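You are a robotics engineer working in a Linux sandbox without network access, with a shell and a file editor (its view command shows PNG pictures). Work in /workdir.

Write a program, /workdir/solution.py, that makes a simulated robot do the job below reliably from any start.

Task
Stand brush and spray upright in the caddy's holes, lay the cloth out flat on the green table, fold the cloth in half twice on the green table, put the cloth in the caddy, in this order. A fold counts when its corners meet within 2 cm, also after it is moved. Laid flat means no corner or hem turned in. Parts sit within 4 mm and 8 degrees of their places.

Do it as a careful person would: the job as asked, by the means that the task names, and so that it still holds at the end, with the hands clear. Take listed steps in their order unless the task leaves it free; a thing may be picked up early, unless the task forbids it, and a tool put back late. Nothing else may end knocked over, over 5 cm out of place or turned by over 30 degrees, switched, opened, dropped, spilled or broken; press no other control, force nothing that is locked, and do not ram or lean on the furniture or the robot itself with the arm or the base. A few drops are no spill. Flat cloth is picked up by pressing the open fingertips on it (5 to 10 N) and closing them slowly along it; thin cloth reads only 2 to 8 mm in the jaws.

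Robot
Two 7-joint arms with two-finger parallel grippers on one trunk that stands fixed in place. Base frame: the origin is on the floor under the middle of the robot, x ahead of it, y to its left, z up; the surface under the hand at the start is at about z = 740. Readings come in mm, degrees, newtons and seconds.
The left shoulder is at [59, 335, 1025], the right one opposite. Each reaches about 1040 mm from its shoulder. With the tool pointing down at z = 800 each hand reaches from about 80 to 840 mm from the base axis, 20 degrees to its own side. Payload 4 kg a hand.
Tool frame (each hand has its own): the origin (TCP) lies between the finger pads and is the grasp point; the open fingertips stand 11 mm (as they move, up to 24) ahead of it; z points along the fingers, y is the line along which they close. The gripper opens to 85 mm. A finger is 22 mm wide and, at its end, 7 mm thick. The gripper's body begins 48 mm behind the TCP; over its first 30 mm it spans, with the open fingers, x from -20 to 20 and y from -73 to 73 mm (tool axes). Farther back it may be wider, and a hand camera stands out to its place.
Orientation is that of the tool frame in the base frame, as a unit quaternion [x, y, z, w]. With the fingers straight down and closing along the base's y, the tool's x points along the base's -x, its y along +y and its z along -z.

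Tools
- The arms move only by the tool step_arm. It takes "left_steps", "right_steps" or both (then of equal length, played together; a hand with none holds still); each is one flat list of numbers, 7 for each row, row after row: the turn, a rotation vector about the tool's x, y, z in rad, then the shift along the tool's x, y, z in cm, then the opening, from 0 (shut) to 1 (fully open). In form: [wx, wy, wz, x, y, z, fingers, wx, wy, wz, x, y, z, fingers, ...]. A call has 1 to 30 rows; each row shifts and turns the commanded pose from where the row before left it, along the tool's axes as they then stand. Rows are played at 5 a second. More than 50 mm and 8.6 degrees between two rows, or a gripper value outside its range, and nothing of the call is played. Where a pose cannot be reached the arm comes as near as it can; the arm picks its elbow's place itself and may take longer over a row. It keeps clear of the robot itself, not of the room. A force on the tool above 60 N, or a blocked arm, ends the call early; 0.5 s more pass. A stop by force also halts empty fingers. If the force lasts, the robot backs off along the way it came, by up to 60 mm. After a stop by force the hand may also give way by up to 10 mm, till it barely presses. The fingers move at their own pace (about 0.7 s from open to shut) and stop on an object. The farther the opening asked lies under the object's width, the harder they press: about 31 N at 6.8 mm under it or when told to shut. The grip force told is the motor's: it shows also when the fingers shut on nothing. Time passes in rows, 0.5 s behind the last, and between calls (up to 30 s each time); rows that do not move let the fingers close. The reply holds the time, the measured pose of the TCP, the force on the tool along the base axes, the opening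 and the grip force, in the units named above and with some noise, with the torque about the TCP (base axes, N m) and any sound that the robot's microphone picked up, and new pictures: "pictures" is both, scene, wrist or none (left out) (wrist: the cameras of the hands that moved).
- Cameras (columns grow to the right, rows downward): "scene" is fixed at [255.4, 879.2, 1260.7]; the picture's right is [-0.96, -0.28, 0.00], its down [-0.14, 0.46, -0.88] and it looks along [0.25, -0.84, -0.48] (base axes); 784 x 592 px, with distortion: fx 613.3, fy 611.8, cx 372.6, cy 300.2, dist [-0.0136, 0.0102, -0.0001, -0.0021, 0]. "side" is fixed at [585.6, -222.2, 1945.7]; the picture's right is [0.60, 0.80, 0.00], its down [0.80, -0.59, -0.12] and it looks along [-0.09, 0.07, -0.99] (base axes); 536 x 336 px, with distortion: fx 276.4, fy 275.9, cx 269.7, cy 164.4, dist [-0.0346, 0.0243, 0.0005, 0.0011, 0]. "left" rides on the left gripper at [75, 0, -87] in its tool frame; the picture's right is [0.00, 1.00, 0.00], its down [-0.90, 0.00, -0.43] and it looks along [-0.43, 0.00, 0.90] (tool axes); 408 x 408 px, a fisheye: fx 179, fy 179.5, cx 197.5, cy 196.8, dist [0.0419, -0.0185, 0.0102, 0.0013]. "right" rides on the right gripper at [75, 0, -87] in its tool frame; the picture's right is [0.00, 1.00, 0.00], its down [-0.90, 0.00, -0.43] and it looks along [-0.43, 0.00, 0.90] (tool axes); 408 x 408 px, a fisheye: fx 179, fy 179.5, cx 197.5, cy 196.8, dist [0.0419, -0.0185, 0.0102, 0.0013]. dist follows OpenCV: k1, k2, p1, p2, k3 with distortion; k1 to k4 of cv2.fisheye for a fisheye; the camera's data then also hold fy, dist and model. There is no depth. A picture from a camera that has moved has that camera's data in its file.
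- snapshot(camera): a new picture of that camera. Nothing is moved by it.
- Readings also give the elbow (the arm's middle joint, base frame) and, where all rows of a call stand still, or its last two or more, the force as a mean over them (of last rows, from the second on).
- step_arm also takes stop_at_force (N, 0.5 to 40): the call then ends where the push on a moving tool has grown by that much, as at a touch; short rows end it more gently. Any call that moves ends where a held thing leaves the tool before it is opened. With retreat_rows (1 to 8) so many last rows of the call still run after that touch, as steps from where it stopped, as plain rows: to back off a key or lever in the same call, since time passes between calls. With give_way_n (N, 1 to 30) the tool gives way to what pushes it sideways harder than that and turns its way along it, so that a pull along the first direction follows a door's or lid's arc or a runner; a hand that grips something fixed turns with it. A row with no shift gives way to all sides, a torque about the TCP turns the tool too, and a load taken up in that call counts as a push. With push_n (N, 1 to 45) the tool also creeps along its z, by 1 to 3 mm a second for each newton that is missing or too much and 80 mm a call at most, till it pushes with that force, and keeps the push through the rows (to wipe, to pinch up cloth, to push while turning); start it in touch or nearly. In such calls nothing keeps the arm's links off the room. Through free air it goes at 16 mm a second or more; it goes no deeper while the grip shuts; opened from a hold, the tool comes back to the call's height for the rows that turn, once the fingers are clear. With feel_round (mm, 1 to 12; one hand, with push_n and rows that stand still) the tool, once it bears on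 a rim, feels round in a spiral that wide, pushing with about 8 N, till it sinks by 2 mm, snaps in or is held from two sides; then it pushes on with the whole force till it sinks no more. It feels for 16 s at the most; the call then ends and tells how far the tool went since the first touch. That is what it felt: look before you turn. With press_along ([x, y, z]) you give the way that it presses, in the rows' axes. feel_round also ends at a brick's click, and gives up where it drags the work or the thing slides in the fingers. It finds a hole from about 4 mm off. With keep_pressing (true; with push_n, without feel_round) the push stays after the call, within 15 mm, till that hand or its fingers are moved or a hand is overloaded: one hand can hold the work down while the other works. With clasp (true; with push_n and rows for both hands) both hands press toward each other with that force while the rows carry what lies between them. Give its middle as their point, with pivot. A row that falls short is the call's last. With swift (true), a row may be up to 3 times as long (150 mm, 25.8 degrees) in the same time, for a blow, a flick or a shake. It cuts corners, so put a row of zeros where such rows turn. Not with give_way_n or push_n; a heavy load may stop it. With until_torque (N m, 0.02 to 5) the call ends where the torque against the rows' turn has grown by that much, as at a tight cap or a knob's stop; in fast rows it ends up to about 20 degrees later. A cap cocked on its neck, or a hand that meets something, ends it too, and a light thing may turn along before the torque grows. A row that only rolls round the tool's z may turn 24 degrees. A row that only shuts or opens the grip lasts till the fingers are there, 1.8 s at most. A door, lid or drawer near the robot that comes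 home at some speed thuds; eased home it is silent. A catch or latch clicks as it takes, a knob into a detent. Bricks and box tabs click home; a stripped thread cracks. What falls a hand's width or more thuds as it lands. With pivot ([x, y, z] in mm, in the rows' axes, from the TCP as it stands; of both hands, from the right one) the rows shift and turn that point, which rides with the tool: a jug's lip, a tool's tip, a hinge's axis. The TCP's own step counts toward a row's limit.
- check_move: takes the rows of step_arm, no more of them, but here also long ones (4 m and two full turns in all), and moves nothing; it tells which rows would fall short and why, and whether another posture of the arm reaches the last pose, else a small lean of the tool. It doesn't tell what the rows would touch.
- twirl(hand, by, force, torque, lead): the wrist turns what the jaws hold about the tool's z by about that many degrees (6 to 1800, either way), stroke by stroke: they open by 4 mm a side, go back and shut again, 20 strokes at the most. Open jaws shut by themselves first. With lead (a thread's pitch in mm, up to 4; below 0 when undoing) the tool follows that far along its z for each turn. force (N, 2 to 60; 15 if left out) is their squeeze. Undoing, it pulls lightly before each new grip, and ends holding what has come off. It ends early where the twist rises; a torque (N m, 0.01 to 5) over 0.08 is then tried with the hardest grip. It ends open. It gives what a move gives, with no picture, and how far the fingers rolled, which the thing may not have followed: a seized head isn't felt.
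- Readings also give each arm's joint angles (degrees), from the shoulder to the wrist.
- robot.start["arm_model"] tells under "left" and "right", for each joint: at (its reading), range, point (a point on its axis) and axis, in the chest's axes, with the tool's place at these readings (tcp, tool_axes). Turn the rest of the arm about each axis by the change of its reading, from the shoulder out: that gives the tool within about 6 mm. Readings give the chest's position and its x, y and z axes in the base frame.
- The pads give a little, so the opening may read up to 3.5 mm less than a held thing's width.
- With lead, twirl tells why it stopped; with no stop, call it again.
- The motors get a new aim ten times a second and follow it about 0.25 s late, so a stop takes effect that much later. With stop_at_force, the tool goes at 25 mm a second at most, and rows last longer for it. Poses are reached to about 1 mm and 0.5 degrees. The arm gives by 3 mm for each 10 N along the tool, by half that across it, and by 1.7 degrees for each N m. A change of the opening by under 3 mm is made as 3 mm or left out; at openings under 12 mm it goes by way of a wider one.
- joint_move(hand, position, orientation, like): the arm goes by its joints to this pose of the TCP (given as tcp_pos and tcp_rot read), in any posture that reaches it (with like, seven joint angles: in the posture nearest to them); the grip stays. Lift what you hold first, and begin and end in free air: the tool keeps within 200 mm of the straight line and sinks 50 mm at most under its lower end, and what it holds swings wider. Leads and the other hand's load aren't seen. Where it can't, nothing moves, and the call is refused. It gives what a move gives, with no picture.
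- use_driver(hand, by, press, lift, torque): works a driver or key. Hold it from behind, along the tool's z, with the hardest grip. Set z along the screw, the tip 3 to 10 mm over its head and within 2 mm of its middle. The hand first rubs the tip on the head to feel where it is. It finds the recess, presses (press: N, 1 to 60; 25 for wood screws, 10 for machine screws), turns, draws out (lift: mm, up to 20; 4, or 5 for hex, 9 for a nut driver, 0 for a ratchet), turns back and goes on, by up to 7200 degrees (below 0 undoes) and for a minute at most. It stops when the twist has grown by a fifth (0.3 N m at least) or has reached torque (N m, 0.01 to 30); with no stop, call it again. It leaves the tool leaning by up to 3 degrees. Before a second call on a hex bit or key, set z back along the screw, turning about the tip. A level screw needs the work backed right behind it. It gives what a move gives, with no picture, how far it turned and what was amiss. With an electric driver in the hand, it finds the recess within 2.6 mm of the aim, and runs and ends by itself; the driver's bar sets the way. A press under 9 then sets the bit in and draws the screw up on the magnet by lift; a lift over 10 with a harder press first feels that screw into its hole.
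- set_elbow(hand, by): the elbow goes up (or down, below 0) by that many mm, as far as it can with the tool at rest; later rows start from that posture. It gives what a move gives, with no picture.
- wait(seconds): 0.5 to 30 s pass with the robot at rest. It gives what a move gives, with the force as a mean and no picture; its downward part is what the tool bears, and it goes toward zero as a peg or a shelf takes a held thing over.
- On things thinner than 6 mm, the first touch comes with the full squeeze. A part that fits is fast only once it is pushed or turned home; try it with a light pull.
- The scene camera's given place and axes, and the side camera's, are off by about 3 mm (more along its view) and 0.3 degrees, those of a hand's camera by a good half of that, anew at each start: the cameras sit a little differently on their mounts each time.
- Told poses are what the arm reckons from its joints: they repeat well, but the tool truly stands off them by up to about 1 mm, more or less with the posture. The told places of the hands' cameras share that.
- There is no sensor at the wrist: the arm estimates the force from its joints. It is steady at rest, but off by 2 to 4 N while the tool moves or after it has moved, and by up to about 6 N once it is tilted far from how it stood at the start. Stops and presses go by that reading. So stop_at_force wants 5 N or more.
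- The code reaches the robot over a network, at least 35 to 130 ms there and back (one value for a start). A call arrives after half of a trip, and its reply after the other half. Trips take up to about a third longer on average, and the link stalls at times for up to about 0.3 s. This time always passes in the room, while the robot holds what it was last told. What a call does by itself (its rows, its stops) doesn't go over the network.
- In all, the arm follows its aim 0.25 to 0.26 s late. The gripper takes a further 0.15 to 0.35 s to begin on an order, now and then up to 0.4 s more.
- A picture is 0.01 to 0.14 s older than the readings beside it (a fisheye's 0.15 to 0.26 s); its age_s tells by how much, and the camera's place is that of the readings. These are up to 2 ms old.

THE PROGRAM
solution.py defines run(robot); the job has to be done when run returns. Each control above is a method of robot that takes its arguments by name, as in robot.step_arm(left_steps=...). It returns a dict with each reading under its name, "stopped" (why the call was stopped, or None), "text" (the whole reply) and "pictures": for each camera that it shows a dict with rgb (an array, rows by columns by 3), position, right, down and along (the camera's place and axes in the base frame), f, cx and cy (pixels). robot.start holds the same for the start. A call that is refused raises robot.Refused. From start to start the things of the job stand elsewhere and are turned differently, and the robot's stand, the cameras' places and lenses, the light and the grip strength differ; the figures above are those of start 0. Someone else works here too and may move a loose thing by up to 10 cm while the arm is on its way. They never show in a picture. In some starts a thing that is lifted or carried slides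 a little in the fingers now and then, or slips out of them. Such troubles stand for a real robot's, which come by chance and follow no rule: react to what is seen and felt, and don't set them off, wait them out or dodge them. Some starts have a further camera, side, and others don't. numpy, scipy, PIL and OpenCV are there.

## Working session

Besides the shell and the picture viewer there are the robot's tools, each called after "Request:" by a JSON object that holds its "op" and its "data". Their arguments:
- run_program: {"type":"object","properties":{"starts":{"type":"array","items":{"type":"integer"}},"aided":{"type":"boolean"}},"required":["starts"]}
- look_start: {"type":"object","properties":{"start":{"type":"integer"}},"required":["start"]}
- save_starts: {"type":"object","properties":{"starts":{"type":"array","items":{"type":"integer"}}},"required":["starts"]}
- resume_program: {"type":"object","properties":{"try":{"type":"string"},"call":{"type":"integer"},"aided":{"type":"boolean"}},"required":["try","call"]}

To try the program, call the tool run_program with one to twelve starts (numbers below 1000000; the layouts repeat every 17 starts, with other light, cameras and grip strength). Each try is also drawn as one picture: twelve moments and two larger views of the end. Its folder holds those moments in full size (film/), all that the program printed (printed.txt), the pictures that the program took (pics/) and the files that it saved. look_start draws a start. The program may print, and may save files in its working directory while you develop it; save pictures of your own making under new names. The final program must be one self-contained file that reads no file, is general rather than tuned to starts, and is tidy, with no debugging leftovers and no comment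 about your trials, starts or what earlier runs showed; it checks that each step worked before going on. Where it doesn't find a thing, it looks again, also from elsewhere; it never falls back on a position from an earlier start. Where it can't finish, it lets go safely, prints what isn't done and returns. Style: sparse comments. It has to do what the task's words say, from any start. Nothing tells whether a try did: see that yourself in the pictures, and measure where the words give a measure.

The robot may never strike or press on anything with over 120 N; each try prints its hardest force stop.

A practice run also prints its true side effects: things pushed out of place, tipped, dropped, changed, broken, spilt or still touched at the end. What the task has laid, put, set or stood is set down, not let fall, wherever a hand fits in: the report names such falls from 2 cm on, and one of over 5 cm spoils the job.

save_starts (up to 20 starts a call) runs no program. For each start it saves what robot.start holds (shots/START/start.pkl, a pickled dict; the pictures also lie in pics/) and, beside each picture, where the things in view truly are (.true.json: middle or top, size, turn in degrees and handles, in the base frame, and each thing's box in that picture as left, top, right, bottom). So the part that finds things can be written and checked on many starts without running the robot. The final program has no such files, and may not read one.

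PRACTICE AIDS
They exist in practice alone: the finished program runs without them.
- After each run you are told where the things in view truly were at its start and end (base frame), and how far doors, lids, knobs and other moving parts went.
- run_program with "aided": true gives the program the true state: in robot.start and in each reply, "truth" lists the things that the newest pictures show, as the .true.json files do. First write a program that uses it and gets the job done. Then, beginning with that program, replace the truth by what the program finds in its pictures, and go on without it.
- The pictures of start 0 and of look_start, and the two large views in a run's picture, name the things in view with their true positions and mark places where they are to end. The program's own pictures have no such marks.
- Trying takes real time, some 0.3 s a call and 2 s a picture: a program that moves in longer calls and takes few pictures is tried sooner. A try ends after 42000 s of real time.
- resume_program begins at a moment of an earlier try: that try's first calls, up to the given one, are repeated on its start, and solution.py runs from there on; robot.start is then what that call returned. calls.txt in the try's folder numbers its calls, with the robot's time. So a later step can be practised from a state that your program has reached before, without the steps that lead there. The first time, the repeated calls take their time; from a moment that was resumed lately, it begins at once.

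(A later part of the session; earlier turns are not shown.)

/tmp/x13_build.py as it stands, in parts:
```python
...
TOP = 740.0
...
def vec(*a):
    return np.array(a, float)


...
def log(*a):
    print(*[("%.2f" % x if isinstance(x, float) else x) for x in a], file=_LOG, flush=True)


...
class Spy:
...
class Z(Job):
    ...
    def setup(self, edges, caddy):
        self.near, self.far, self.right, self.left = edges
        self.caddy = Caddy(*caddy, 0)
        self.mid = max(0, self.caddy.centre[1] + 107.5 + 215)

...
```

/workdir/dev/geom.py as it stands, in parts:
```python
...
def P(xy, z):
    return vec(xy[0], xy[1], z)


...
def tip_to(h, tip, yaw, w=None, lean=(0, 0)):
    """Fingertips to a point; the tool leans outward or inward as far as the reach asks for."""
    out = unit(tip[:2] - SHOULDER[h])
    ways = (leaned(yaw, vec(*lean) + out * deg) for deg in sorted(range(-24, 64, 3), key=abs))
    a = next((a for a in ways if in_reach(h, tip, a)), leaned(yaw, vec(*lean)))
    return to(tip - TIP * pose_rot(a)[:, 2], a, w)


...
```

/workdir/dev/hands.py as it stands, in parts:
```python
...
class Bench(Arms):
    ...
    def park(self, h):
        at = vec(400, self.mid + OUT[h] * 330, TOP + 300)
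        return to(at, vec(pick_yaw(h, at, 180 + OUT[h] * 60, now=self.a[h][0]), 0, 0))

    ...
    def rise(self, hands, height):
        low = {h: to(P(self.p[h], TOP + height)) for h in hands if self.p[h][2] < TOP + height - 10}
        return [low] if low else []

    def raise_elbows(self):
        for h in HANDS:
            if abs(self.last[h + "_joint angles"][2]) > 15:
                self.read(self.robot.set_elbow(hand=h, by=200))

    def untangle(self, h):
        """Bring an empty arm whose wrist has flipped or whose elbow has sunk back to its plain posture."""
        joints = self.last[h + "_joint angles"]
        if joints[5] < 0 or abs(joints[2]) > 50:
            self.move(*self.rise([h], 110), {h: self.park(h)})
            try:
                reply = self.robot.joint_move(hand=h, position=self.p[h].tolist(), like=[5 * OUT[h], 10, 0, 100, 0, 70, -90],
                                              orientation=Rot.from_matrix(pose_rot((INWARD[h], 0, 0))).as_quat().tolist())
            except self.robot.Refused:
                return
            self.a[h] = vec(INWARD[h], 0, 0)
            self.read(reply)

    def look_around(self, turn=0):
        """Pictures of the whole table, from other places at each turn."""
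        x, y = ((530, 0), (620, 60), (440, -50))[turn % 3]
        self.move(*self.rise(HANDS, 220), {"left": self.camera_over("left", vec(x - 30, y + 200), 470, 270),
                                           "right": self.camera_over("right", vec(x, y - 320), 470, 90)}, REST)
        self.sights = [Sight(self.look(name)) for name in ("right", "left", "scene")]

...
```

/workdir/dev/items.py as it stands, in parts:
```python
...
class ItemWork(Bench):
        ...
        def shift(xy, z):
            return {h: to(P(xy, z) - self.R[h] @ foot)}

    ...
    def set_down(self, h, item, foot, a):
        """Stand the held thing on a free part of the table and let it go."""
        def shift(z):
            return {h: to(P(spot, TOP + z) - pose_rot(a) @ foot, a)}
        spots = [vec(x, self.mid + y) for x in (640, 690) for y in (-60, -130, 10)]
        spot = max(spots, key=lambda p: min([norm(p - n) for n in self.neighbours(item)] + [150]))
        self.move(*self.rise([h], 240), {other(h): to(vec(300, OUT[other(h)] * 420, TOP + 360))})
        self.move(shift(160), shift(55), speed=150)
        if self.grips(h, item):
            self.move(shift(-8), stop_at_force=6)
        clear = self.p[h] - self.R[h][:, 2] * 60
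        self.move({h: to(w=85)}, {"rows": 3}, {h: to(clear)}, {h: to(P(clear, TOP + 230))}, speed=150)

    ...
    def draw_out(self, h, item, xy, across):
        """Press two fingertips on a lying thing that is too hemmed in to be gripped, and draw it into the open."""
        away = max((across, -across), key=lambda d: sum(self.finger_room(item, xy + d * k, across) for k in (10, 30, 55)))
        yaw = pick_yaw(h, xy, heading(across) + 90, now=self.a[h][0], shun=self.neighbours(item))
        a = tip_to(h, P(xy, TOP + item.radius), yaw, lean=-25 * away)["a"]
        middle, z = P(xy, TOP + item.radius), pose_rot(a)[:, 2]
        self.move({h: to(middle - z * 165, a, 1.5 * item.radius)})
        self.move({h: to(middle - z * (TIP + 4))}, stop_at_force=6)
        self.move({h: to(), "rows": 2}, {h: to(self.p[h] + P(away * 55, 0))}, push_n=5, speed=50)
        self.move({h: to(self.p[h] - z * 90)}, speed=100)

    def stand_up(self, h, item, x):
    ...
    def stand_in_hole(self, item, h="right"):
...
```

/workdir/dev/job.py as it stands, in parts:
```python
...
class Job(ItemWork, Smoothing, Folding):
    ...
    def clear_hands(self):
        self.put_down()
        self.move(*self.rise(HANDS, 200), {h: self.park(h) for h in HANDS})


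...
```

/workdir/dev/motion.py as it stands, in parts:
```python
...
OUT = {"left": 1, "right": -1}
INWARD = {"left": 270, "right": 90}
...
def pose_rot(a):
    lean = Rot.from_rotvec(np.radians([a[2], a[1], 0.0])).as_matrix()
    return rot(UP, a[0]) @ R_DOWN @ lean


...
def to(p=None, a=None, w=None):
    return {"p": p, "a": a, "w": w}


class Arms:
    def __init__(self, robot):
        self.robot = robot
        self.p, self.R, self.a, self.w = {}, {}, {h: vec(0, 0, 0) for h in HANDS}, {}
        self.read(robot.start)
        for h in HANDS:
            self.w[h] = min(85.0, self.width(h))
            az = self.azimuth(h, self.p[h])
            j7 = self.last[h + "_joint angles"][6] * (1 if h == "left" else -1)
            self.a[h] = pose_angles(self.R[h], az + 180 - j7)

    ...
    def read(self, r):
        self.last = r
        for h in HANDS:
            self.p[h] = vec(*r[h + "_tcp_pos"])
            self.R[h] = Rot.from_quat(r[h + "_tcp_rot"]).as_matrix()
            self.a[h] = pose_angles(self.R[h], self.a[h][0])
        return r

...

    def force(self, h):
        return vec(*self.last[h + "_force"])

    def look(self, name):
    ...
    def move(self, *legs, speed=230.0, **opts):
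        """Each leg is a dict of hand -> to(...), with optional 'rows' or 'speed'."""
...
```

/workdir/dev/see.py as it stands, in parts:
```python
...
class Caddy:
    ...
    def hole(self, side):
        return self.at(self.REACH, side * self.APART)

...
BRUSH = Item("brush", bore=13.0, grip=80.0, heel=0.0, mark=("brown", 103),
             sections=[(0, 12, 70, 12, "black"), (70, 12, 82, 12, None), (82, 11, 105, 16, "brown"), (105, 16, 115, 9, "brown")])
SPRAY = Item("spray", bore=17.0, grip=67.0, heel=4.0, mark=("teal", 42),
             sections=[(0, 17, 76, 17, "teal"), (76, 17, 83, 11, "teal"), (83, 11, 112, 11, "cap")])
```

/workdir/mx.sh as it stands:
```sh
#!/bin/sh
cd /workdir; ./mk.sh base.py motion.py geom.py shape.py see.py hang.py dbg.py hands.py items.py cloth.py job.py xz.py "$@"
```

```bash
cd /workdir; d=$(ls -d runs/* | tail -1); cut -c1-210 $d/log.txt | sed 's/true \[\[.*//'; cp $d/film.png /tmp/m.png
```

```text
  #1 t=53.4  | l [500.2, 125.0, 1122.9] F[-0.2, -0.8, -1.7] w85.1 g0.1 j[39, 25, 26, 62, -10, 95, -107] | r [529.5, -244.0, 1123.2] F[1.4, -0.4, 2.4] w85.1 g0.1 j[-6, 25, -28, 63, 12, 94, -109]
table (184, 880, -486, 402) caddy [ 347.2 -333. ] -0.38 {1: np.float64(17.0), -1: np.float64(16.0)} true [535.0, -40.0, 740.0] [370.0, -330.0, 757.0]
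== 01 spray call=4 t=53.4 real=196 
  #5 t=56.4  | r [544.2, -353.5, 909.4] F[0.1, 0.9, 0.9] w85.1 g0.0 j[-35, 36, -31, 92, -3, 55, -90]
   hover spray [ 544.9 -353.2  258.8] -> [ 547.8 -351.9  254.4] 0.81 true ([548.0, -351.0, 757.0], 90)
   finger room -14.39
  #7 t=58.2  | r [616.9, -363.5, 907.0] F[-0.4, 0.3, 1.7] w25.5 g0.1 j[-10, 64, -16, 33, 8, 109, -106]
  #8 t=64.5 {'stop_at_force': 6} | r [563.0, -347.9, 786.7] F[-0.4, 0.9, 2.1] w25.5 g0.8 j[-12, 62, -17, 61, 8, 83, -108] stopped in row 3 (right hand): the force on the tool changed by as much as was asked; th
  #9 t=66.7 {'push_n': 5} | r [612.3, -361.5, 786.1] F[-2.9, -1.0, 10.8] w26.2 g3.9 j[-10, 69, -15, 43, 8, 94, -105]
  #10 t=68.2  | r [649.5, -371.9, 860.8] F[1.2, 0.0, 2.0] w25.5 g0.1 j[-8, 76, -13, 12, 8, 117, -102]
  #11 t=69.2  | l [500.3, 124.9, 1122.8] F[0.6, -1.8, -0.9] w85.1 g0.1 j[39, 25, 26, 62, -10, 95, -107] | r [647.5, -371.3, 883.0] F[1.4, 1.1, 1.7] w25.5 g0.1 j[-7, 73, -6, 14, 1, 117, -102] right hand out of r
== 02 spray call=14 t=69.2 real=251 
  #15 t=71.1  | r [645.6, -371.6, 892.5] F[0.5, 0.7, 1.3] w85.1 g0.1 j[-7, 72, -6, 14, 1, 118, -102] right hand out of reach, approached as far as the arm can: row 1 (row 1: joint 6 at its end (1 is at the shou
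   hover spray [ 596.3 -366.8  254.4] -> [ 596.5 -366.3  253.8] 0.82 true ([596.0, -365.0, 757.0], 90)
   finger room 25.71
  #17 t=73.3  | r [592.9, -380.2, 859.9] F[1.5, 2.0, 2.2] w60.4 g0.0 j[-27, 42, -17, 86, -11, 52, -86]
  #18 t=77.5 {'stop_at_force': 9} | r [592.5, -379.1, 769.0] F[0.5, -0.1, 2.4] w60.4 g0.1 j[-26, 51, -16, 90, -11, 41, -82]
  #19 t=79.4  | r [592.6, -379.2, 768.9] F[0.5, 0.0, 2.5] w33.4 g38.1 j[-26, 51, -16, 90, -11, 41, -82]
  #20 t=83.3  | l [300.6, 419.2, 1100.1] F[-0.2, -0.6, -0.4] w85.1 g0.1 j[28, -12, 38, 105, 7, 85, -80] | r [592.1, -380.4, 979.6] F[-0.1, 0.9, 1.9] w33.4 g38.2 j[-26, 34, -16, 77, -12, 69, -89]
  #21 t=89.6  | r [630.4, -64.8, 863.4] F[1.1, 1.7, 0.9] w33.1 g37.2 j[-3, 62, -39, 126, 174, 71, -144]
  #22 t=92.0 {'stop_at_force': 6} | r [630.1, -64.4, 830.0] F[0.7, 1.9, -2.2] w33.1 g37.7 j[-18, 89, -67, 124, 175, 77, -106] right hand out of reach, approached as far as the arm can: row 2 (row 2: joint 5 at 
  #23 t=95.4  | r [578.9, -88.8, 970.7] F[-0.8, 1.6, 1.8] w84.7 g0.0 j[-23, 71, -84, 135, 152, 80, -105]
  #24 t=99.2  | r [399.9, -330.0, 1039.8] F[0.3, 1.4, 2.6] w84.7 g0.1 j[-54, 50, -110, 100, 46, 98, -118]
  #25 t=104.7 {'hand': 'right', 'position': [399.9, -330.0, 1039.8], 'like': [-5, 10, 0, 100, 0, 70, -90], 'orientation': [-0.7071067811859922, 0.7071067811871029, 0.0, 0.0]} | r [399.6, -330.2, 1040.2] F[0.4, 
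  #26 t=107.2  | l [500.6, 125.8, 1123.2] F[0.7, -0.3, 0.0] w85.1 g0.0 j[39, 25, 25, 62, -10, 95, -107] | r [530.6, -245.1, 1121.7] F[2.5, 1.3, 0.2] w84.7 g0.0 j[7, 23, -5, 64, 2, 94, -102]
== 03 spray call=29 t=107.2 real=399 
  #30 t=110.1  | r [636.0, -62.5, 910.6] F[1.3, 2.4, 1.3] w84.7 g0.2 j[23, 51, -5, 51, 4, 77, -116]
   hover spray [637.5 -63.7] -> [641.3 -61.5] 0.70 true ([641.0, -59.0, 796.0], 0)
  #32 t=111.5  | r [641.4, -62.2, 890.0] F[3.2, 0.1, 1.9] w61.9 g0.0 j[23, 53, -5, 52, 4, 75, -116]
  #33 t=115.5 {'stop_at_force': 9} | r [640.6, -61.5, 807.3] F[1.2, 0.5, 1.9] w61.9 g0.0 j[23, 58, -4, 57, 4, 66, -117]
   at grip [641.3 -61.5] -> [641.4 -61. ] 0.59 true ([641.0, -59.0, 796.0], 0)
  #35 t=118.1  | r [640.6, -61.5, 807.6] F[1.2, 0.5, 2.1] w33.4 g35.5 j[23, 58, -4, 57, 4, 66, -117]
   gripped [640.6 -61.5 807.6] -> [640.9 -61.2 740. ] true ([641.0, -59.0, 796.0], 0)
  #37 t=121.5  | r [465.8, -235.0, 853.5] F[1.7, 2.3, 0.5] w33.4 g36.7 j[9, 29, -6, 108, 4, 43, -106]
   slip [ 0.8 -2.5] 0.58 ([466.0, -233.0, 842.0], 1)
  #39 t=123.0  | r [477.6, -234.9, 855.2] F[2.4, 1.5, 1.3] w33.4 g36.5 j[9, 30, -5, 106, 4, 45, -106]
   slip [ 0. -2.] 0.59 ([478.0, -233.0, 844.0], 0)
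   hole [ 478.  -290.6] -> [ 481.  -286.1] 17.75 0.10 true [ 477.5 -290. ] ([478.0, -233.0, 844.0], 0)
  #41 t=124.5  | r [478.7, -235.3, 855.4] F[-0.4, 1.6, 1.8] w33.4 g36.6 j[9, 30, -5, 106, 4, 44, -106]
   slip [ 1.5 -2.5] 0.59 ([479.0, -233.0, 844.0], 1)
   hole [ 478.5 -291.6] -> [ 479.  -286.5] 17.75 0.10 true [ 477.5 -290. ] ([479.0, -233.0, 844.0], 1)
  #43 t=126.0  | r [479.5, -236.2, 854.8] F[0.3, 1.9, 1.7] w33.4 g36.9 j[9, 30, -5, 105, 4, 45, -106]
   slip [ 0.8 -2.5] 0.59 ([480.0, -234.0, 843.0], 0)
   hole [ 478.5 -291.6] -> [ 478.1 -288.1] 16.25 0.12 true [ 477.5 -290. ] ([480.0, -234.0, 843.0], 0)
  #45 t=128.9  | l [298.3, 419.3, 1098.6] F[1.2, -1.1, -0.8] w85.1 g0.1 j[28, -12, 38, 105, 7, 84, -80] | r [479.1, -235.4, 980.3] F[1.4, 0.5, 0.1] w33.4 g36.6 j[8, 20, -7, 94, 3, 66, -106]
  #46 t=131.9  | r [640.2, -60.9, 862.8] F[1.6, 1.5, 2.3] w33.4 g36.0 j[23, 54, -5, 54, 5, 72, -118]
  #47 t=135.1 {'stop_at_force': 6} | r [639.7, -60.8, 807.5] F[-1.4, -0.3, 2.2] w33.4 g36.5 j[23, 58, -5, 57, 4, 65, -118] stopped in row 2 (right hand): the force on the tool changed by as much as was asked; t
  #48 t=138.6  | r [639.2, -59.9, 969.4] F[0.4, 1.2, 0.8] w84.7 g0.0 j[24, 51, -4, 41, 3, 88, -117]
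  #49 t=141.9  | l [499.2, 125.8, 1124.0] F[-0.2, -1.6, -2.1] w85.1 g0.0 j[39, 24, 25, 62, -10, 95, -107] | r [529.9, -245.0, 1123.3] F[2.4, 2.2, 0.7] w84.7 g0.1 j[7, 23, -5, 63, 2, 94, -101]
== 04 spray call=52 t=141.9 real=529 
  #53 t=144.9  | r [636.6, -64.4, 909.5] F[2.0, 1.2, 1.1] w84.7 g0.2 j[23, 52, -5, 51, 4, 77, -117]
   hover spray [636.5 -64. ] -> [640.3 -61. ] 0.60 true ([640.0, -59.0, 796.0], 0)
  #55 t=146.3  | r [640.3, -61.2, 890.2] F[-0.6, 0.8, 0.5] w61.9 g0.0 j[23, 53, -4, 52, 4, 76, -117]
  #56 t=150.1 {'stop_at_force': 9} | r [640.3, -61.2, 806.6] F[-0.2, 1.8, 2.4] w61.9 g0.0 j[23, 58, -4, 57, 3, 65, -116]
   at grip [640.3 -61. ] -> [639.9 -60.6] 0.58 true ([640.0, -59.0, 796.0], 0)
  #58 t=152.0  | r [640.2, -60.9, 806.9] F[0.8, 1.8, 2.7] w33.1 g36.5 j[23, 58, -4, 57, 3, 65, -116]
   gripped [640.2 -60.9 806.9] -> [640.7 -60.4 740. ] true ([640.0, -59.0, 796.0], 0)
  #60 t=153.8  | r [588.0, -116.2, 854.7] F[0.6, 1.7, 4.0] w23.2 g0.0 j[19, 45, -5, 75, 4, 60, -115] stopped in row 5 (right hand): the held thing left the tool; the commanded pose is now the measured one
  #61 t=156.4  | l [500.2, 125.1, 1123.2] F[1.2, -1.2, 1.1] w85.1 g0.1 j[39, 25, 25, 62, -10, 95, -107] | r [530.3, -244.7, 1123.6] F[0.2, -0.4, 2.2] w84.7 g0.0 j[8, 23, -3, 63, 1, 94, -101]
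== 05 spray call=64 t=156.4 real=583 
  #65 t=159.3  | r [625.4, -72.2, 909.6] F[-0.1, 1.0, 1.3] w84.7 g0.1 j[23, 49, -4, 56, 3, 75, -116]
   hover spray [624.9 -71.5] -> [629.4 -69.8] 0.62 true ([629.0, -68.0, 796.0], 0)
  #67 t=160.7  | r [629.5, -70.3, 890.1] F[1.2, 1.7, 3.1] w61.9 g0.1 j[22, 51, -4, 56, 3, 73, -116]
  #68 t=164.6 {'stop_at_force': 9} | r [629.3, -69.8, 806.6] F[0.1, 1.7, 2.0] w61.9 g0.1 j[22, 56, -4, 62, 4, 63, -117]
   at grip [629.4 -69.8] -> [628.8 -69.9] 0.59 true ([629.0, -68.0, 796.0], 0)
  #70 t=166.7  | r [629.3, -69.8, 806.8] F[0.1, 1.7, 2.1] w33.4 g37.5 j[22, 56, -4, 62, 4, 63, -117]
   gripped [629.3 -69.8 806.8] -> [629.3 -69.9 740. ] true ([629.0, -68.0, 796.0], 0)
  #72 t=169.7  | r [478.6, -235.0, 854.8] F[-1.3, 1.3, 0.2] w33.4 g37.6 j[9, 30, -6, 106, 4, 44, -107]
   slip [ 0.8 -2. ] 0.58 ([479.0, -233.0, 844.0], 0)
   hole [ 478.5 -291.6] -> [ 479.5 -286.3] 17.75 0.10 true [ 477.5 -290. ] ([479.0, -233.0, 844.0], 0)
  #74 t=171.2  | r [478.7, -234.9, 854.7] F[-1.3, 1.3, 0.2] w33.4 g37.7 j[9, 30, -6, 106, 4, 44, -107]
   slip [ 0.8 -2.5] 0.58 ([479.0, -233.0, 844.0], 0)
   hole [ 478.5 -290.9] -> [ 480.5 -286.6] 17.75 0.10 true [ 477.5 -290. ] ([479.0, -233.0, 844.0], 0)
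  #76 t=172.7  | r [479.2, -236.0, 855.7] F[-1.0, 0.9, 0.3] w33.4 g37.6 j[8, 30, -6, 106, 4, 44, -107]
   slip [ 0.8 -2. ] 0.58 ([479.0, -234.0, 845.0], 0)
   hole [ 478.5 -291.6] -> [ 478.6 -286.6] 17.75 0.11 true [ 477.5 -290. ] ([479.0, -234.0, 845.0], 0)
  #78 t=174.2  | r [478.6, -235.0, 854.9] F[0.1, 0.7, 0.2] w33.4 g38.1 j[9, 30, -6, 106, 4, 44, -107]
   slip [ 0.8 -2.5] 0.58 ([479.0, -233.0, 844.0], 0)
   hole [ 478.5 -291.6] -> [ 479.6 -286.6] 17.75 0.10 true [ 477.5 -290. ] ([479.0, -233.0, 844.0], 0)
  #80 t=177.8  | l [299.4, 418.6, 1099.4] F[1.3, -2.2, -0.6] w85.1 g0.1 j[27, -12, 38, 105, 7, 85, -80] | r [478.5, -235.8, 979.9] F[1.3, 1.0, 0.7] w33.4 g37.5 j[9, 20, -5, 94, 2, 65, -105]
  #81 t=180.9  | r [639.6, -58.1, 862.3] F[1.1, 2.3, -0.6] w33.4 g37.5 j[23, 54, -4, 54, 4, 72, -118]
  #82 t=184.2 {'stop_at_force': 6} | r [640.4, -59.7, 806.8] F[0.6, -0.7, 2.8] w33.4 g37.6 j[23, 58, -5, 58, 5, 65, -118] stopped in row 2 (right hand): the force on the tool changed by as much as was asked; th
  #83 t=187.3  | r [640.2, -60.1, 969.7] F[0.7, 0.5, 0.8] w85.1 g0.1 j[24, 51, -4, 42, 3, 88, -117]
  #84 t=189.8  | l [500.4, 124.7, 1123.5] F[0.8, -0.5, 0.2] w85.1 g0.1 j[39, 25, 25, 62, -10, 95, -107] | r [530.8, -245.0, 1123.9] F[1.4, 2.9, 2.3] w85.1 g0.1 j[7, 24, -6, 62, 2, 94, -102]
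== 06 spray call=87 t=189.8 real=733 
  #88 t=192.8  | r [634.9, -57.0, 910.4] F[2.0, 1.5, 0.2] w85.1 g0.0 j[23, 52, -6, 51, 4, 78, -118]
   hover spray [634.8 -57.9] -> [641.  -59.6] 0.72 true ([641.0, -58.0, 796.0], 0)
  #90 t=194.2  | r [640.5, -60.4, 889.4] F[1.0, 1.2, 3.0] w62.3 g0.0 j[23, 53, -5, 51, 4, 76, -117]
  #91 t=198.0 {'stop_at_force': 9} | r [640.7, -59.4, 806.9] F[1.5, 0.3, 1.7] w62.3 g0.1 j[23, 58, -4, 57, 4, 65, -117]
   at grip [641.  -59.6] -> [640.8 -59.7] 0.59 true ([641.0, -58.0, 796.0], 0)
  #93 t=199.7  | r [640.6, -59.5, 808.0] F[1.2, 2.1, 1.2] w33.4 g36.5 j[23, 58, -4, 57, 4, 66, -117]
   gripped [640.6 -59.5 808. ] -> [641.2 -59.8 740. ] true ([641.0, -58.0, 796.0], 0)
  #95 t=202.8  | r [480.2, -236.2, 854.5] F[1.8, 1.8, 1.7] w33.4 g37.1 j[8, 30, -6, 105, 4, 44, -106]
   slip [ 0.  -2.5] 0.61 ([480.0, -235.0, 843.0], 1)
   hole [ 478.5 -291.6] -> [ 477.6 -287.4] 16.75 0.12 true [ 477.5 -290. ] ([480.0, -235.0, 843.0], 1)
  #97 t=204.3  | r [479.4, -234.6, 854.9] F[1.6, 2.3, -0.6] w33.4 g36.7 j[9, 30, -6, 106, 4, 44, -107]
   slip [-0.8 -2.5] 0.60 ([479.0, -233.0, 843.0], 0)
   hole [ 478.5 -290.9] -> [ 478.2 -286.3] 17.75 0.10 true [ 477.5 -290. ] ([479.0, -233.0, 843.0], 0)
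  #99 t=205.8  | r [477.4, -235.2, 854.8] F[0.6, 1.9, -0.8] w33.4 g36.4 j[8, 30, -6, 106, 4, 44, -107]
   slip [ 0.8 -2.5] 0.61 ([478.0, -234.0, 843.0], 1)
   hole [ 477.8 -290.9] -> [ 478.5 -288.1] 16.25 0.10 true [ 477.5 -290. ] ([478.0, -234.0, 843.0], 1)
  #101 t=207.3  | r [479.4, -236.0, 855.1] F[0.0, -0.5, -1.3] w33.4 g37.4 j[9, 30, -6, 106, 4, 44, -107]
   slip [ 0.  -2.5] 0.60 ([480.0, -234.0, 843.0], 0)
   hole [ 478.5 -291.6] -> [ 478.5 -288.1] 16.50 0.11 true [ 477.5 -290. ] ([480.0, -234.0, 843.0], 0)
  #103 t=210.2  | l [298.9, 419.8, 1099.3] F[1.9, -1.0, 1.1] w85.1 g0.0 j[27, -12, 38, 105, 7, 84, -80] | r [479.6, -235.4, 980.1] F[-0.2, 1.8, 0.4] w33.4 g36.6 j[7, 20, -8, 94, 3, 65, -106]
  #104 t=213.2  | r [638.4, -59.5, 862.9] F[0.0, -0.2, 0.5] w33.1 g36.6 j[23, 54, -6, 54, 6, 72, -119]
  #105 t=216.4 {'stop_at_force': 6} | r [639.2, -59.2, 810.4] F[2.3, 1.3, 1.9] w33.1 g36.8 j[23, 58, -6, 57, 5, 65, -119] stopped in row 2 (right hand): the force on the tool changed by as much as was asked; th
  #106 t=219.7  | r [638.7, -59.0, 970.6] F[0.3, 2.6, 1.1] w85.1 g0.1 j[24, 51, -4, 42, 4, 88, -117]
  #107 t=222.4  | l [500.2, 125.2, 1123.2] F[1.0, -0.4, -0.4] w85.1 g0.0 j[39, 25, 24, 62, -10, 95, -107] | r [530.9, -245.9, 1121.9] F[0.9, 1.3, 2.4] w85.1 g0.1 j[6, 24, -6, 63, 3, 94, -102]
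== 07 spray call=110 t=222.4 real=860 
  #111 t=225.4  | r [635.7, -59.5, 911.6] F[0.8, -0.1, -0.6] w85.1 g0.1 j[23, 52, -6, 51, 5, 78, -117]
   hover spray [634.7 -60.1] -> [639.5 -59.7] 0.62 true ([639.0, -58.0, 796.0], 0)
  #113 t=226.8  | r [639.4, -60.9, 889.3] F[0.6, 0.4, 3.7] w62.3 g0.1 j[23, 53, -6, 52, 5, 75, -117]
  #114 t=230.6 {'stop_at_force': 9} | r [639.6, -59.3, 806.8] F[0.0, 1.6, 2.5] w62.3 g0.0 j[23, 58, -5, 57, 4, 65, -118]
   at grip [639.5 -59.7] -> [639.6 -59.5] 0.59 true ([639.0, -58.0, 796.0], 0)
  #116 t=233.0  | r [639.7, -59.4, 807.0] F[0.1, 1.7, 2.5] w33.1 g37.3 j[23, 58, -5, 57, 4, 65, -118]
   gripped [639.7 -59.4 807. ] -> [640.2 -59.5 740. ] true ([640.0, -58.0, 796.0], 0)
  #118 t=236.1  | r [479.4, -236.0, 855.0] F[2.5, 2.3, -1.5] w33.1 g37.5 j[8, 30, -6, 106, 5, 44, -107]
   slip [ 0. -2.] 0.58 ([479.0, -234.0, 844.0], 0)
   hole [ 478.5 -291.6] -> [ 478.4 -286.7] 17.75 0.10 true [ 477.5 -290. ] ([479.0, -234.0, 844.0], 0)
  #120 t=237.6  | r [479.4, -235.6, 854.8] F[0.1, 3.9, -1.2] w33.1 g37.5 j[8, 30, -7, 105, 4, 45, -106]
   slip [ 0.8 -2. ] 0.59 ([479.0, -234.0, 844.0], 1)
   hole [ 478.5 -291.6] -> [ 477.6 -287.4] 16.75 0.11 true [ 477.5 -290. ] ([479.0, -234.0, 844.0], 1)
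  #122 t=239.1  | r [478.8, -234.4, 855.3] F[1.5, 1.8, -0.4] w33.1 g37.2 j[8, 30, -6, 106, 4, 44, -108]
   slip [ 0.  -1.5] 0.59 ([479.0, -233.0, 844.0], 0)
   hole [ 478.5 -290.9] -> [ 482.2 -285.7] 17.75 0.10 true [ 477.5 -290. ] ([479.0, -233.0, 844.0], 0)
  #124 t=240.5  | r [478.9, -235.7, 855.0] F[0.5, 0.3, 1.3] w33.1 g37.6 j[8, 30, -6, 106, 5, 44, -107]
   slip [ 1.5 -2.5] 0.58 ([479.0, -234.0, 844.0], 0)
   hole [ 478.5 -291.6] -> [ 478.  -287.1] 17.25 0.11 true [ 477.5 -290. ] ([479.0, -234.0, 844.0], 0)
  #126 t=243.4  | l [298.4, 420.1, 1100.1] F[-0.8, -1.7, -0.2] w85.1 g0.1 j[26, -12, 38, 105, 7, 85, -80] | r [478.8, -235.7, 979.9] F[1.9, 1.6, -0.6] w33.1 g37.2 j[6, 20, -8, 95, 3, 65, -106]
  #127 t=246.3  | r [639.8, -60.6, 862.0] F[1.0, 3.9, 0.7] w33.1 g36.9 j[22, 54, -7, 55, 6, 71, -118]
  #128 t=249.5 {'stop_at_force': 6} | r [638.8, -60.1, 807.1] F[0.4, 0.6, 2.5] w33.1 g37.6 j[22, 57, -6, 58, 6, 64, -119] stopped in row 2 (right hand): the force on the tool changed by as much as was asked; th
  #129 t=252.9  | r [639.1, -60.4, 969.7] F[-0.5, 1.3, 1.7] w85.1 g0.1 j[23, 50, -6, 42, 4, 87, -117]
  #130 t=256.2  | l [499.3, 126.0, 1123.1] F[-1.1, -1.3, -0.1] w85.1 g0.2 j[39, 24, 24, 62, -10, 95, -107] | r [530.1, -244.9, 1123.4] F[1.2, 0.0, 0.9] w85.1 g0.2 j[6, 23, -7, 63, 2, 94, -102]
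== 08 spray call=133 t=256.2 real=972 
  #134 t=259.2  | r [635.4, -63.7, 909.1] F[1.9, 0.2, 3.5] w85.1 g0.1 j[22, 52, -6, 51, 5, 78, -118]
   hover spray [636.1 -62.9] -> [639.9 -59.5] 0.72 true ([639.0, -58.0, 796.0], 0)
  #136 t=260.7  | r [640.2, -59.2, 890.2] F[1.1, 3.2, 1.8] w61.9 g0.0 j[22, 53, -6, 51, 5, 76, -118]
  #137 t=264.5 {'stop_at_force': 9} | r [639.9, -60.0, 806.4] F[-0.1, 0.7, 3.1] w61.9 g0.1 j[22, 58, -7, 58, 6, 65, -118]
   at grip [639.9 -59.5] -> [639.5 -60.1] 0.60 true ([639.0, -58.0, 796.0], 0)
  #139 t=266.9  | r [640.0, -60.2, 806.7] F[-0.1, 0.7, 3.2] w33.1 g36.6 j[22, 58, -7, 58, 6, 65, -118]
   gripped [640.  -60.2 806.7] -> [640.1 -60.1 740. ] true ([640.0, -58.0, 796.0], 0)
  #141 t=269.9  | r [479.2, -235.2, 855.3] F[0.4, 1.2, 2.0] w33.1 g36.4 j[7, 30, -8, 105, 6, 45, -108]
   slip [ 1.5 -2.5] 0.58 ([479.0, -233.0, 845.0], 0)
   hole [ 478.5 -291.6] -> [ 479.2 -286.7] 17.75 0.10 true [ 477.5 -290. ] ([479.0, -233.0, 845.0], 0)
  #143 t=271.4  | r [477.9, -234.8, 855.2] F[0.5, -0.3, 1.3] w33.1 g36.7 j[7, 30, -8, 106, 6, 44, -108]
   slip [ 2.2 -2.5] 0.57 ([478.0, -233.0, 844.0], 0)
   hole [ 478.2 -290.8] -> [ 482.2 -285.9] 17.75 0.10 true [ 477.5 -290. ] ([478.0, -233.0, 844.0], 0)
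  #145 t=273.0  | r [478.0, -235.6, 854.5] F[0.1, 1.3, 0.7] w33.1 g36.8 j[7, 30, -8, 106, 6, 45, -108]
   slip [ 0.8 -3. ] 0.58 ([478.0, -234.0, 844.0], 0)
   hole [ 478.2 -291.5] -> [ 477.9 -286.4] 17.75 0.10 true [ 477.5 -290. ] ([478.0, -234.0, 844.0], 0)
  #147 t=274.4  | r [478.8, -234.2, 854.9] F[-0.1, -0.3, -0.4] w33.1 g36.8 j[7, 30, -8, 106, 6, 44, -108]
   slip [ 2.2 -3. ] 0.58 ([479.0, -233.0, 844.0], 0)
   hole [ 478.2 -290.8] -> [ 482.  -285.6] 17.75 0.09 true [ 477.5 -290. ] ([479.0, -233.0, 844.0], 0)
  #149 t=278.1  | l [299.7, 417.4, 1099.1] F[0.4, -2.2, -0.7] w85.1 g0.1 j[26, -12, 37, 105, 7, 84, -80] | r [478.9, -235.1, 980.2] F[1.0, 1.8, -0.1] w33.1 g36.8 j[7, 20, -8, 95, 3, 65, -105]
  #150 t=281.2  | r [640.3, -60.1, 861.4] F[0.3, 3.3, -1.3] w33.1 g37.3 j[22, 55, -8, 54, 7, 72, -118]
  #151 t=284.3 {'stop_at_force': 6} | r [639.5, -59.6, 806.2] F[1.6, 2.5, 3.2] w33.1 g36.2 j[22, 58, -7, 58, 7, 65, -119] stopped in row 2 (right hand): the force on the tool changed by as much as was asked; th
  #152 t=287.9  | r [639.3, -59.9, 971.1] F[0.6, 2.3, 1.6] w85.1 g0.1 j[23, 51, -6, 42, 5, 88, -117]
  #153 t=291.1  | l [499.5, 125.6, 1123.3] F[0.8, 0.2, -0.6] w85.1 g0.0 j[38, 24, 24, 62, -10, 95, -107] | r [529.9, -245.8, 1121.4] F[0.3, 0.8, 1.5] w85.1 g0.1 j[5, 23, -8, 64, 3, 93, -102]
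== 09 spray call=156 t=291.1 real=1096 
  #157 t=294.1  | r [635.4, -60.1, 910.8] F[-0.8, 1.4, 0.7] w85.1 g0.0 j[22, 52, -8, 51, 6, 78, -118]
   hover spray [635.3 -60.8] -> [640.2 -59.2] 0.69 true ([640.0, -58.0, 796.0], 0)
  #159 t=295.4  | r [640.3, -59.2, 890.3] F[1.2, 0.4, 3.0] w61.9 g0.1 j[22, 53, -7, 51, 6, 76, -118]
  #160 t=299.4 {'stop_at_force': 9} | r [640.3, -59.7, 806.9] F[0.7, 1.2, 1.0] w61.9 g0.1 j[22, 58, -6, 57, 6, 65, -118]
   at grip [640.2 -59.2] -> [639.6 -59.2] 0.59 true ([640.0, -58.0, 796.0], 0)
  #162 t=301.2  | r [640.3, -59.7, 807.0] F[0.7, 2.0, 1.2] w33.1 g38.1 j[22, 58, -6, 57, 6, 65, -118]
   gripped [640.3 -59.7 807. ] -> [640.4 -59.1 740. ] true ([640.0, -58.0, 796.0], 0)
  #164 t=304.3  | r [478.4, -235.4, 854.4] F[0.9, 1.9, 1.4] w33.1 g37.8 j[6, 30, -9, 106, 7, 44, -109]
   slip [ 0.8 -2. ] 0.59 ([479.0, -233.0, 843.0], 0)
   hole [ 478.5 -291.6] -> [ 479.3 -286.7] 17.75 0.10 true [ 477.5 -290. ] ([479.0, -233.0, 843.0], 0)
  #166 t=305.8  | r [478.3, -235.3, 855.4] F[0.4, 1.5, 1.5] w33.1 g38.4 j[6, 30, -9, 106, 6, 45, -109]
   slip [ 0.8 -2.5] 0.58 ([479.0, -233.0, 844.0], 0)
   hole [ 477.8 -291.6] -> [ 479.3 -286.9] 17.25 0.10 true [ 477.5 -290. ] ([479.0, -233.0, 844.0], 0)
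  #168 t=307.3  | r [478.1, -235.4, 854.7] F[0.6, 1.1, 0.8] w33.1 g37.5 j[6, 30, -9, 106, 6, 44, -109]
   slip [ 1.5 -2. ] 0.58 ([478.0, -233.0, 844.0], 0)
   hole [ 478.2 -291.5] -> [ 478.9 -286.6] 17.75 0.10 true [ 477.5 -290. ] ([478.0, -233.0, 844.0], 0)
  #170 t=308.8  | r [477.7, -234.7, 854.9] F[1.5, 0.7, -0.2] w33.1 g38.1 j[6, 30, -9, 106, 7, 45, -109]
   slip [ 0.8 -2. ] 0.58 ([478.0, -232.0, 844.0], 0)
   hole [ 477.5 -290.8] -> [ 481.9 -285.7] 17.75 0.10 true [ 477.5 -290. ] ([478.0, -232.0, 844.0], 0)
  #172 t=312.5  | l [300.4, 419.4, 1099.8] F[1.2, 1.0, 0.3] w85.1 g0.0 j[26, -12, 37, 105, 7, 85, -80] | r [476.8, -234.7, 980.8] F[3.3, 1.8, -0.4] w33.1 g38.6 j[6, 20, -9, 95, 4, 66, -106]
  #173 t=315.6  | r [641.7, -61.5, 860.7] F[-0.5, 1.1, -0.5] w33.1 g38.4 j[21, 55, -9, 54, 8, 72, -118]
  #174 t=318.6 {'stop_at_force': 6} | r [640.5, -60.7, 810.3] F[1.6, 2.2, 2.8] w33.1 g37.9 j[22, 58, -8, 57, 8, 66, -119] stopped in row 2 (right hand): the force on the tool changed by as much as was asked; th
  #175 t=321.7  | r [640.1, -60.7, 970.4] F[1.6, 0.2, -0.9] w85.1 g0.2 j[22, 51, -7, 41, 6, 88, -117]
  #176 t=325.0  | l [499.3, 125.4, 1123.4] F[2.1, -0.7, 0.1] w85.1 g0.0 j[38, 24, 24, 62, -10, 95, -107] | r [530.8, -243.7, 1123.7] F[0.9, 2.6, 2.2] w85.1 g0.1 j[6, 24, -8, 62, 4, 94, -103]
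== 10 spray call=179 t=325.0 real=1199 
  #180 t=327.8  | r [636.0, -60.6, 910.1] F[-0.4, 1.7, 0.7] w85.1 g0.1 j[22, 52, -7, 50, 6, 78, -118]
   hover spray [635.6 -60.6] -> [640.7 -60.6] 0.71 true ([641.0, -59.0, 796.0], 0)
  #182 t=329.2  | r [640.8, -60.5, 890.0] F[-0.7, 0.4, 1.6] w61.9 g0.0 j[22, 53, -8, 52, 6, 76, -118]
  #183 t=333.1 {'stop_at_force': 9} | r [640.8, -61.5, 806.8] F[0.7, 1.1, 3.6] w61.9 g0.0 j[22, 58, -8, 57, 7, 65, -119]
   at grip [640.7 -60.6] -> [640.6 -60.3] 0.58 true ([641.0, -59.0, 796.0], 0)
  #185 t=335.8  | r [640.8, -61.5, 806.8] F[1.0, 1.0, 3.8] w33.1 g37.3 j[22, 58, -8, 57, 8, 65, -119]
   gripped [640.8 -61.5 806.8] -> [640.9 -60.2 740. ] true ([641.0, -59.0, 796.0], 0)
  #187 t=338.9  | r [477.8, -234.4, 855.4] F[2.3, 2.8, 1.1] w33.1 g37.4 j[6, 30, -9, 106, 7, 44, -109]
   slip [ 0.8 -2. ] 0.56 ([478.0, -231.0, 845.0], 0)
   hole [ 478.2 -290.8] -> [ 480.8 -286.3] 17.75 0.10 true [ 477.5 -290. ] ([478.0, -231.0, 845.0], 0)
  #189 t=340.4  | r [478.5, -234.0, 855.0] F[0.8, 1.5, 1.3] w33.1 g37.2 j[6, 30, -9, 106, 7, 44, -109]
   slip [ 1.5 -2. ] 0.56 ([479.0, -231.0, 844.0], 0)
   hole [ 478.2 -290.8] -> [ 481.5 -286.5] 17.75 0.10 true [ 477.5 -290. ] ([479.0, -231.0, 844.0], 0)
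  #191 t=341.9  | r [479.4, -236.2, 855.0] F[0.3, 2.7, 1.1] w33.1 g36.6 j[6, 30, -9, 106, 7, 44, -109]
   slip [ 0.8 -2. ] 0.56 ([479.0, -233.0, 844.0], 0)
   hole [ 478.5 -291.6] -> [ 478.2 -286.8] 17.50 0.11 true [ 477.5 -290. ] ([479.0, -233.0, 844.0], 0)
  #193 t=343.4  | r [477.6, -234.8, 854.9] F[-0.5, 2.2, -0.2] w33.1 g37.0 j[6, 30, -9, 106, 6, 44, -108]
   slip [ 2.2 -2.5] 0.56 ([478.0, -232.0, 844.0], 0)
   hole [ 478.2 -290.8] -> [ 480.3 -286.4] 17.75 0.10 true [ 477.5 -290. ] ([478.0, -232.0, 844.0], 0)
  #195 t=346.4  | l [299.4, 421.0, 1099.5] F[1.0, -1.7, -2.1] w85.1 g0.1 j[26, -12, 38, 105, 7, 85, -80] | r [477.7, -233.6, 980.2] F[-0.1, 1.3, 0.9] w33.1 g37.3 j[4, 21, -12, 94, 4, 66, -107]
  #196 t=349.4  | r [640.8, -62.7, 861.8] F[2.2, 2.9, 0.9] w33.1 g37.0 j[21, 55, -9, 54, 8, 72, -118]
  #197 t=352.6 {'stop_at_force': 6} | r [640.9, -61.5, 806.8] F[-0.3, 2.1, 1.5] w33.1 g37.0 j[21, 58, -8, 58, 8, 65, -119] stopped in row 2 (right hand): the force on the tool changed by as much as was asked; t
  #198 t=356.1  | r [640.4, -63.0, 970.3] F[1.8, 1.4, 0.2] w84.7 g0.0 j[22, 51, -7, 42, 5, 88, -117]
  #199 t=358.7  | l [499.5, 124.2, 1123.0] F[0.7, -1.9, 1.1] w85.1 g0.2 j[38, 25, 24, 62, -10, 95, -107] | r [530.0, -245.4, 1122.7] F[-0.4, 1.2, -0.7] w84.7 g0.1 j[4, 23, -9, 63, 3, 94, -103]
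== 11 spray call=202 t=358.7 real=1301 
  #203 t=361.6  | r [636.2, -62.7, 909.0] F[1.1, 2.1, 1.6] w84.7 g0.1 j[22, 52, -8, 51, 7, 78, -118]
   hover spray [636.1 -62.4] -> [640.1 -60.7] 0.71 true ([640.0, -59.0, 796.0], 0)
  #205 t=363.0  | r [640.1, -61.5, 890.1] F[-1.0, 2.9, 1.9] w61.9 g0.1 j[22, 53, -8, 51, 7, 76, -119]
  #206 t=366.9 {'stop_at_force': 9} | r [640.7, -60.3, 807.2] F[1.8, 2.0, 0.7] w61.9 g0.0 j[22, 58, -7, 57, 7, 65, -118]
   at grip [640.1 -60.7] -> [641.1 -59.7] 0.60 true ([640.0, -59.0, 796.0], 0)
  #208 t=369.1  | r [641.1, -60.2, 806.8] F[1.8, 1.8, 0.3] w33.1 g36.7 j[22, 58, -7, 57, 7, 65, -118]
   gripped [641.1 -60.2 806.8] -> [641.1 -60.2 740. ] true ([641.0, -59.0, 796.0], 0)
  #210 t=372.2  | r [477.3, -235.7, 854.2] F[2.7, 0.3, 1.3] w33.1 g37.8 j[5, 30, -11, 106, 8, 44, -110]
   slip [ 2.2 -1.5] 0.61 ([477.0, -234.0, 841.0], 0)
   hole [ 478.2 -291.5] -> [ 478.4 -287.7] 16.75 0.11 true [ 477.5 -290. ] ([477.0, -234.0, 841.0], 0)
  #212 t=373.7  | r [478.1, -235.2, 854.8] F[0.7, 0.8, 1.3] w33.1 g37.1 j[5, 30, -11, 106, 8, 45, -110]
   slip [ 3. -2.] 0.62 ([478.0, -233.0, 842.0], 0)
   hole [ 478.2 -290.8] -> [ 482.6 -284.9] 17.75 0.10 true [ 477.5 -290. ] ([478.0, -233.0, 842.0], 0)
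  #214 t=375.2  | r [478.1, -235.2, 854.9] F[0.7, 0.8, 1.3] w33.1 g37.4 j[5, 30, -11, 106, 8, 45, -110]
   slip [ 3.  -2.5] 0.61 ([478.0, -233.0, 842.0], 0)
   hole [ 478.2 -291.5] -> [ 478.6 -287.6] 17.00 0.10 true [ 477.5 -290. ] ([478.0, -233.0, 842.0], 0)
  #216 t=376.7  | r [478.1, -235.2, 854.7] F[1.2, 1.2, 1.5] w33.1 g37.2 j[5, 30, -10, 106, 8, 44, -110]
   slip [ 3. -2.] 0.61 ([478.0, -233.0, 842.0], 0)
   hole [ 478.2 -291.5] -> [ 479.  -287.2] 17.25 0.10 true [ 477.5 -290. ] ([478.0, -233.0, 842.0], 0)
  #218 t=380.4  | l [300.0, 419.3, 1100.1] F[0.6, -1.2, 0.7] w85.1 g0.0 j[26, -12, 37, 104, 7, 85, -80] | r [478.6, -235.8, 980.6] F[-0.5, 1.6, 0.6] w33.1 g37.2 j[5, 20, -11, 94, 4, 66, -107]
  #219 t=383.3  | r [640.4, -58.5, 864.2] F[0.4, 1.8, 0.2] w33.1 g37.6 j[22, 54, -8, 54, 7, 72, -119]
  #220 t=386.5 {'stop_at_force': 6} | r [639.5, -60.0, 809.0] F[1.1, 1.2, 2.8] w33.1 g37.4 j[21, 58, -9, 58, 8, 65, -120] stopped in row 2 (right hand): the force on the tool changed by as much as was asked; th
  #221 t=389.6  | r [639.0, -59.9, 970.3] F[-0.7, 0.4, -1.0] w85.1 g0.0 j[22, 51, -8, 42, 6, 88, -118]
  #222 t=392.1  | l [499.6, 125.1, 1123.6] F[-0.1, -0.5, 0.3] w85.1 g0.0 j[38, 24, 24, 62, -10, 95, -107] | r [530.0, -245.5, 1122.5] F[0.0, 0.5, 2.0] w85.1 g0.0 j[4, 24, -10, 63, 4, 94, -103]
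== 12 spray call=225 t=392.1 real=1460 
  #226 t=394.9  | r [637.5, -63.0, 908.7] F[1.4, 0.0, 1.1] w85.1 g0.1 j[21, 52, -9, 50, 7, 78, -118]
   hover spray [636.2 -63.1] -> [640.  -60.1] 0.71 true ([640.0, -58.0, 796.0], 0)
  #228 t=396.3  | r [639.8, -60.6, 890.6] F[1.2, 2.5, 1.7] w62.3 g0.0 j[22, 53, -9, 52, 7, 76, -118]
  #229 t=400.2 {'stop_at_force': 9} | r [640.0, -61.0, 807.0] F[0.0, 0.6, 1.2] w62.3 g0.2 j[21, 58, -9, 57, 8, 65, -120]
   at grip [640.  -60.1] -> [640.  -59.9] 0.59 true ([640.0, -58.0, 796.0], 0)
  #231 t=402.0  | r [639.9, -60.8, 807.0] F[-0.5, 1.0, 0.5] w33.1 g37.7 j[22, 58, -8, 57, 8, 65, -120]
   gripped [639.9 -60.8 807. ] -> [640.  -59.8 740. ] true ([640.0, -58.0, 796.0], 0)
  #233 t=403.4  | r [604.1, -99.5, 855.6] F[0.2, 0.1, 0.0] w25.1 g0.0 j[18, 48, -9, 70, 7, 62, -118] stopped in row 4 (right hand): the held thing left the tool; the commanded pose is now the measured one
TROUBLE the spray does not stand in its hole
```

```bash
cd /workdir/dev; python3 - <<'E'
def sub(f,a,b):
    s=open(f).read(); assert s.count(a)==1,(f,a,s.count(a)); open(f,'w').write(s.replace(a,b))
s=open('hands.py').read()
a=s.index('    def untangle'); b=s.index('    def look_around')
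s=s[:a]+'''    def change_posture(self, h, a, joints):
        """Give the hand these angles where it is, in the posture nearest to these joints, if the arm can."""
        try:
            reply = self.robot.joint_move(hand=h, position=self.p[h].tolist(), like=joints,
                                          orientation=Rot.from_matrix(pose_rot(a)).as_quat().tolist())
        except self.robot.Refused:
            return
        self.a[h] = a
        self.read(reply)

    def untangle(self, h):
        """Bring an empty arm whose wrist has flipped or whose elbow has sunk back to its plain posture."""
        if self.joints(h)[5] < 0 or abs(self.joints(h)[2]) > 50:
            self.move(*self.rise([h], 110), {h: self.park(h)})
            self.change_posture(h, vec(INWARD[h], 0, 0), [5 * OUT[h], 10, 0, 100, 0, 70, -90])

'''+s[b:]
s=s.replace('abs(self.last[h + "_joint angles"][2]) > 15','abs(self.joints(h)[2]) > 15')
open('hands.py','w').write(s)
sub('motion.py','''    def force(self, h):
        return vec(*self.last[h + "_force"])
''','''    def joints(self, h):
        return self.last[h + "_joint angles"]
''')
sub('motion.py','j7 = self.last[h + "_joint angles"][6] * (1 if h == "left" else -1)','j7 = self.joints(h)[6] * OUT[h]')
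sub('items.py','''        self.move(shift(160), shift(55), speed=150)
''','''        self.move(shift(160), speed=150)
        # A level hand only gets down to the table with its wrist bent upward.
        if a[1] > 45 and self.joints(h)[5] > 0:
            self.change_posture(h, a, [0, 55, -30, 130, 0, -75, 30])
        self.move(shift(55), speed=150)
''')
sub('items.py','''        a = tip_to(h, P(xy, TOP + item.radius), yaw, lean=-25 * away)["a"]
        middle, z = P(xy, TOP + item.radius), pose_rot(a)[:, 2]
        self.move({h: to(middle - z * 165, a, 1.5 * item.radius)})
''','''        a = tip_to(h, P(xy + away * 70, TOP + 70), yaw, lean=-25 * away)["a"]
        middle, z = P(xy, TOP + item.radius), pose_rot(a)[:, 2]
        self.move({h: to(middle - z * 140, a, 1.5 * item.radius)})
''')
sub('items.py','''        self.move({h: to(self.p[h] - z * 90)}, speed=100)
''','''        self.move({h: to(self.p[h] - z * 30)}, {h: tip_to(h, P(xy + away * 55, TOP + 170), yaw)}, speed=120)
''')
E
grep -n "\.force(" *.py | grep -v "^x\|^t[0-9]\|^ex\|^mock" | head
cat > x17.py <<'E'


def run(robot):
    robot = Spy(robot)
    job = Z(robot)
    job.setup((184, 880, -486, 402), (347, -333))
    job.side, job.sights = {BRUSH: 1, SPRAY: -1}, []
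    try:
        job.places = {BRUSH: job.caddy.hole(1)}
        job.stand_in_hole(SPRAY)
    except Trouble as t:
        log("TROUBLE", t)
    job.clear_hands()
E
cd ..; ./mx.sh x17.py; cat > li.sh <<'E'
#!/bin/sh
# brief of the item part of a log
sed 's/true \[\[.*//; s/| l .*| r/| r/; s/F\[[^]]*\] //; s/approached as far as the arm can//; s/the force on the tool changed.*/TOUCH/' "$1" | awk '/stage\?/{exit} !/^  #/ || /reach|left the tool|like|heard|blocked/' | cut -c1-190
E
chmod +x li.sh
```

```text
ok
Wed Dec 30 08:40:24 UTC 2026
```

Request:
{"op": "resume_program", "data": {"try": "051_start136", "call": 27, "aided": true}}

```text
start 136: the program ran to its end; ended at 178 s after 51 calls; force stops 0; side effects: none; picture: runs/059_start136/film.png
truly, at the start (base frame, mm): dusting brush middle [624.0, -362.0, 797.0], turned -32.0 degrees; screen spray middle [603.0, -174.0, 796.0], turned -44.0 degrees; cloth middle [433.0, 192.0, 757.0], its own corners [[493.0, 81.0, 741.0], [446.0, 158.0, 741.0], [357.0, 249.0, 741.0], [337.0, 211.0, 741.0]], 23% lying open; green table top [535.0, -40.0, 740.0], turned -90.0 degrees; caddy top [345.0, -330.0, 744.0], turned -90.0 degrees; spam tile middle [500.0, -798.0, 811.0], turned -90.0 degrees; fake review tile middle [425.0, -829.0, 789.0], turned -90.0 degrees; caddy middle [370.0, -330.0, 757.0], turned -90.0 degrees; complaint tile middle [500.0, -860.0, 811.0], turned -90.0 degrees; spam tile middle [425.0, -891.0, 789.0], turned -90.0 degrees
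truly, at the end (base frame, mm): dusting brush middle [478.0, -290.0, 801.0], turned -33.0 degrees; screen spray middle [478.0, -370.0, 800.0], turned -85.0 degrees; cloth middle [433.0, 192.0, 757.0], its own corners [[493.0, 81.0, 741.0], [446.0, 158.0, 741.0], [357.0, 249.0, 741.0], [337.0, 211.0, 741.0]], 23% lying open; green table top [535.0, -40.0, 740.0], turned -90.0 degrees; caddy top [345.0, -330.0, 744.0], turned -90.0 degrees; caddy middle [370.0, -330.0, 757.0], turned -90.0 degrees
```

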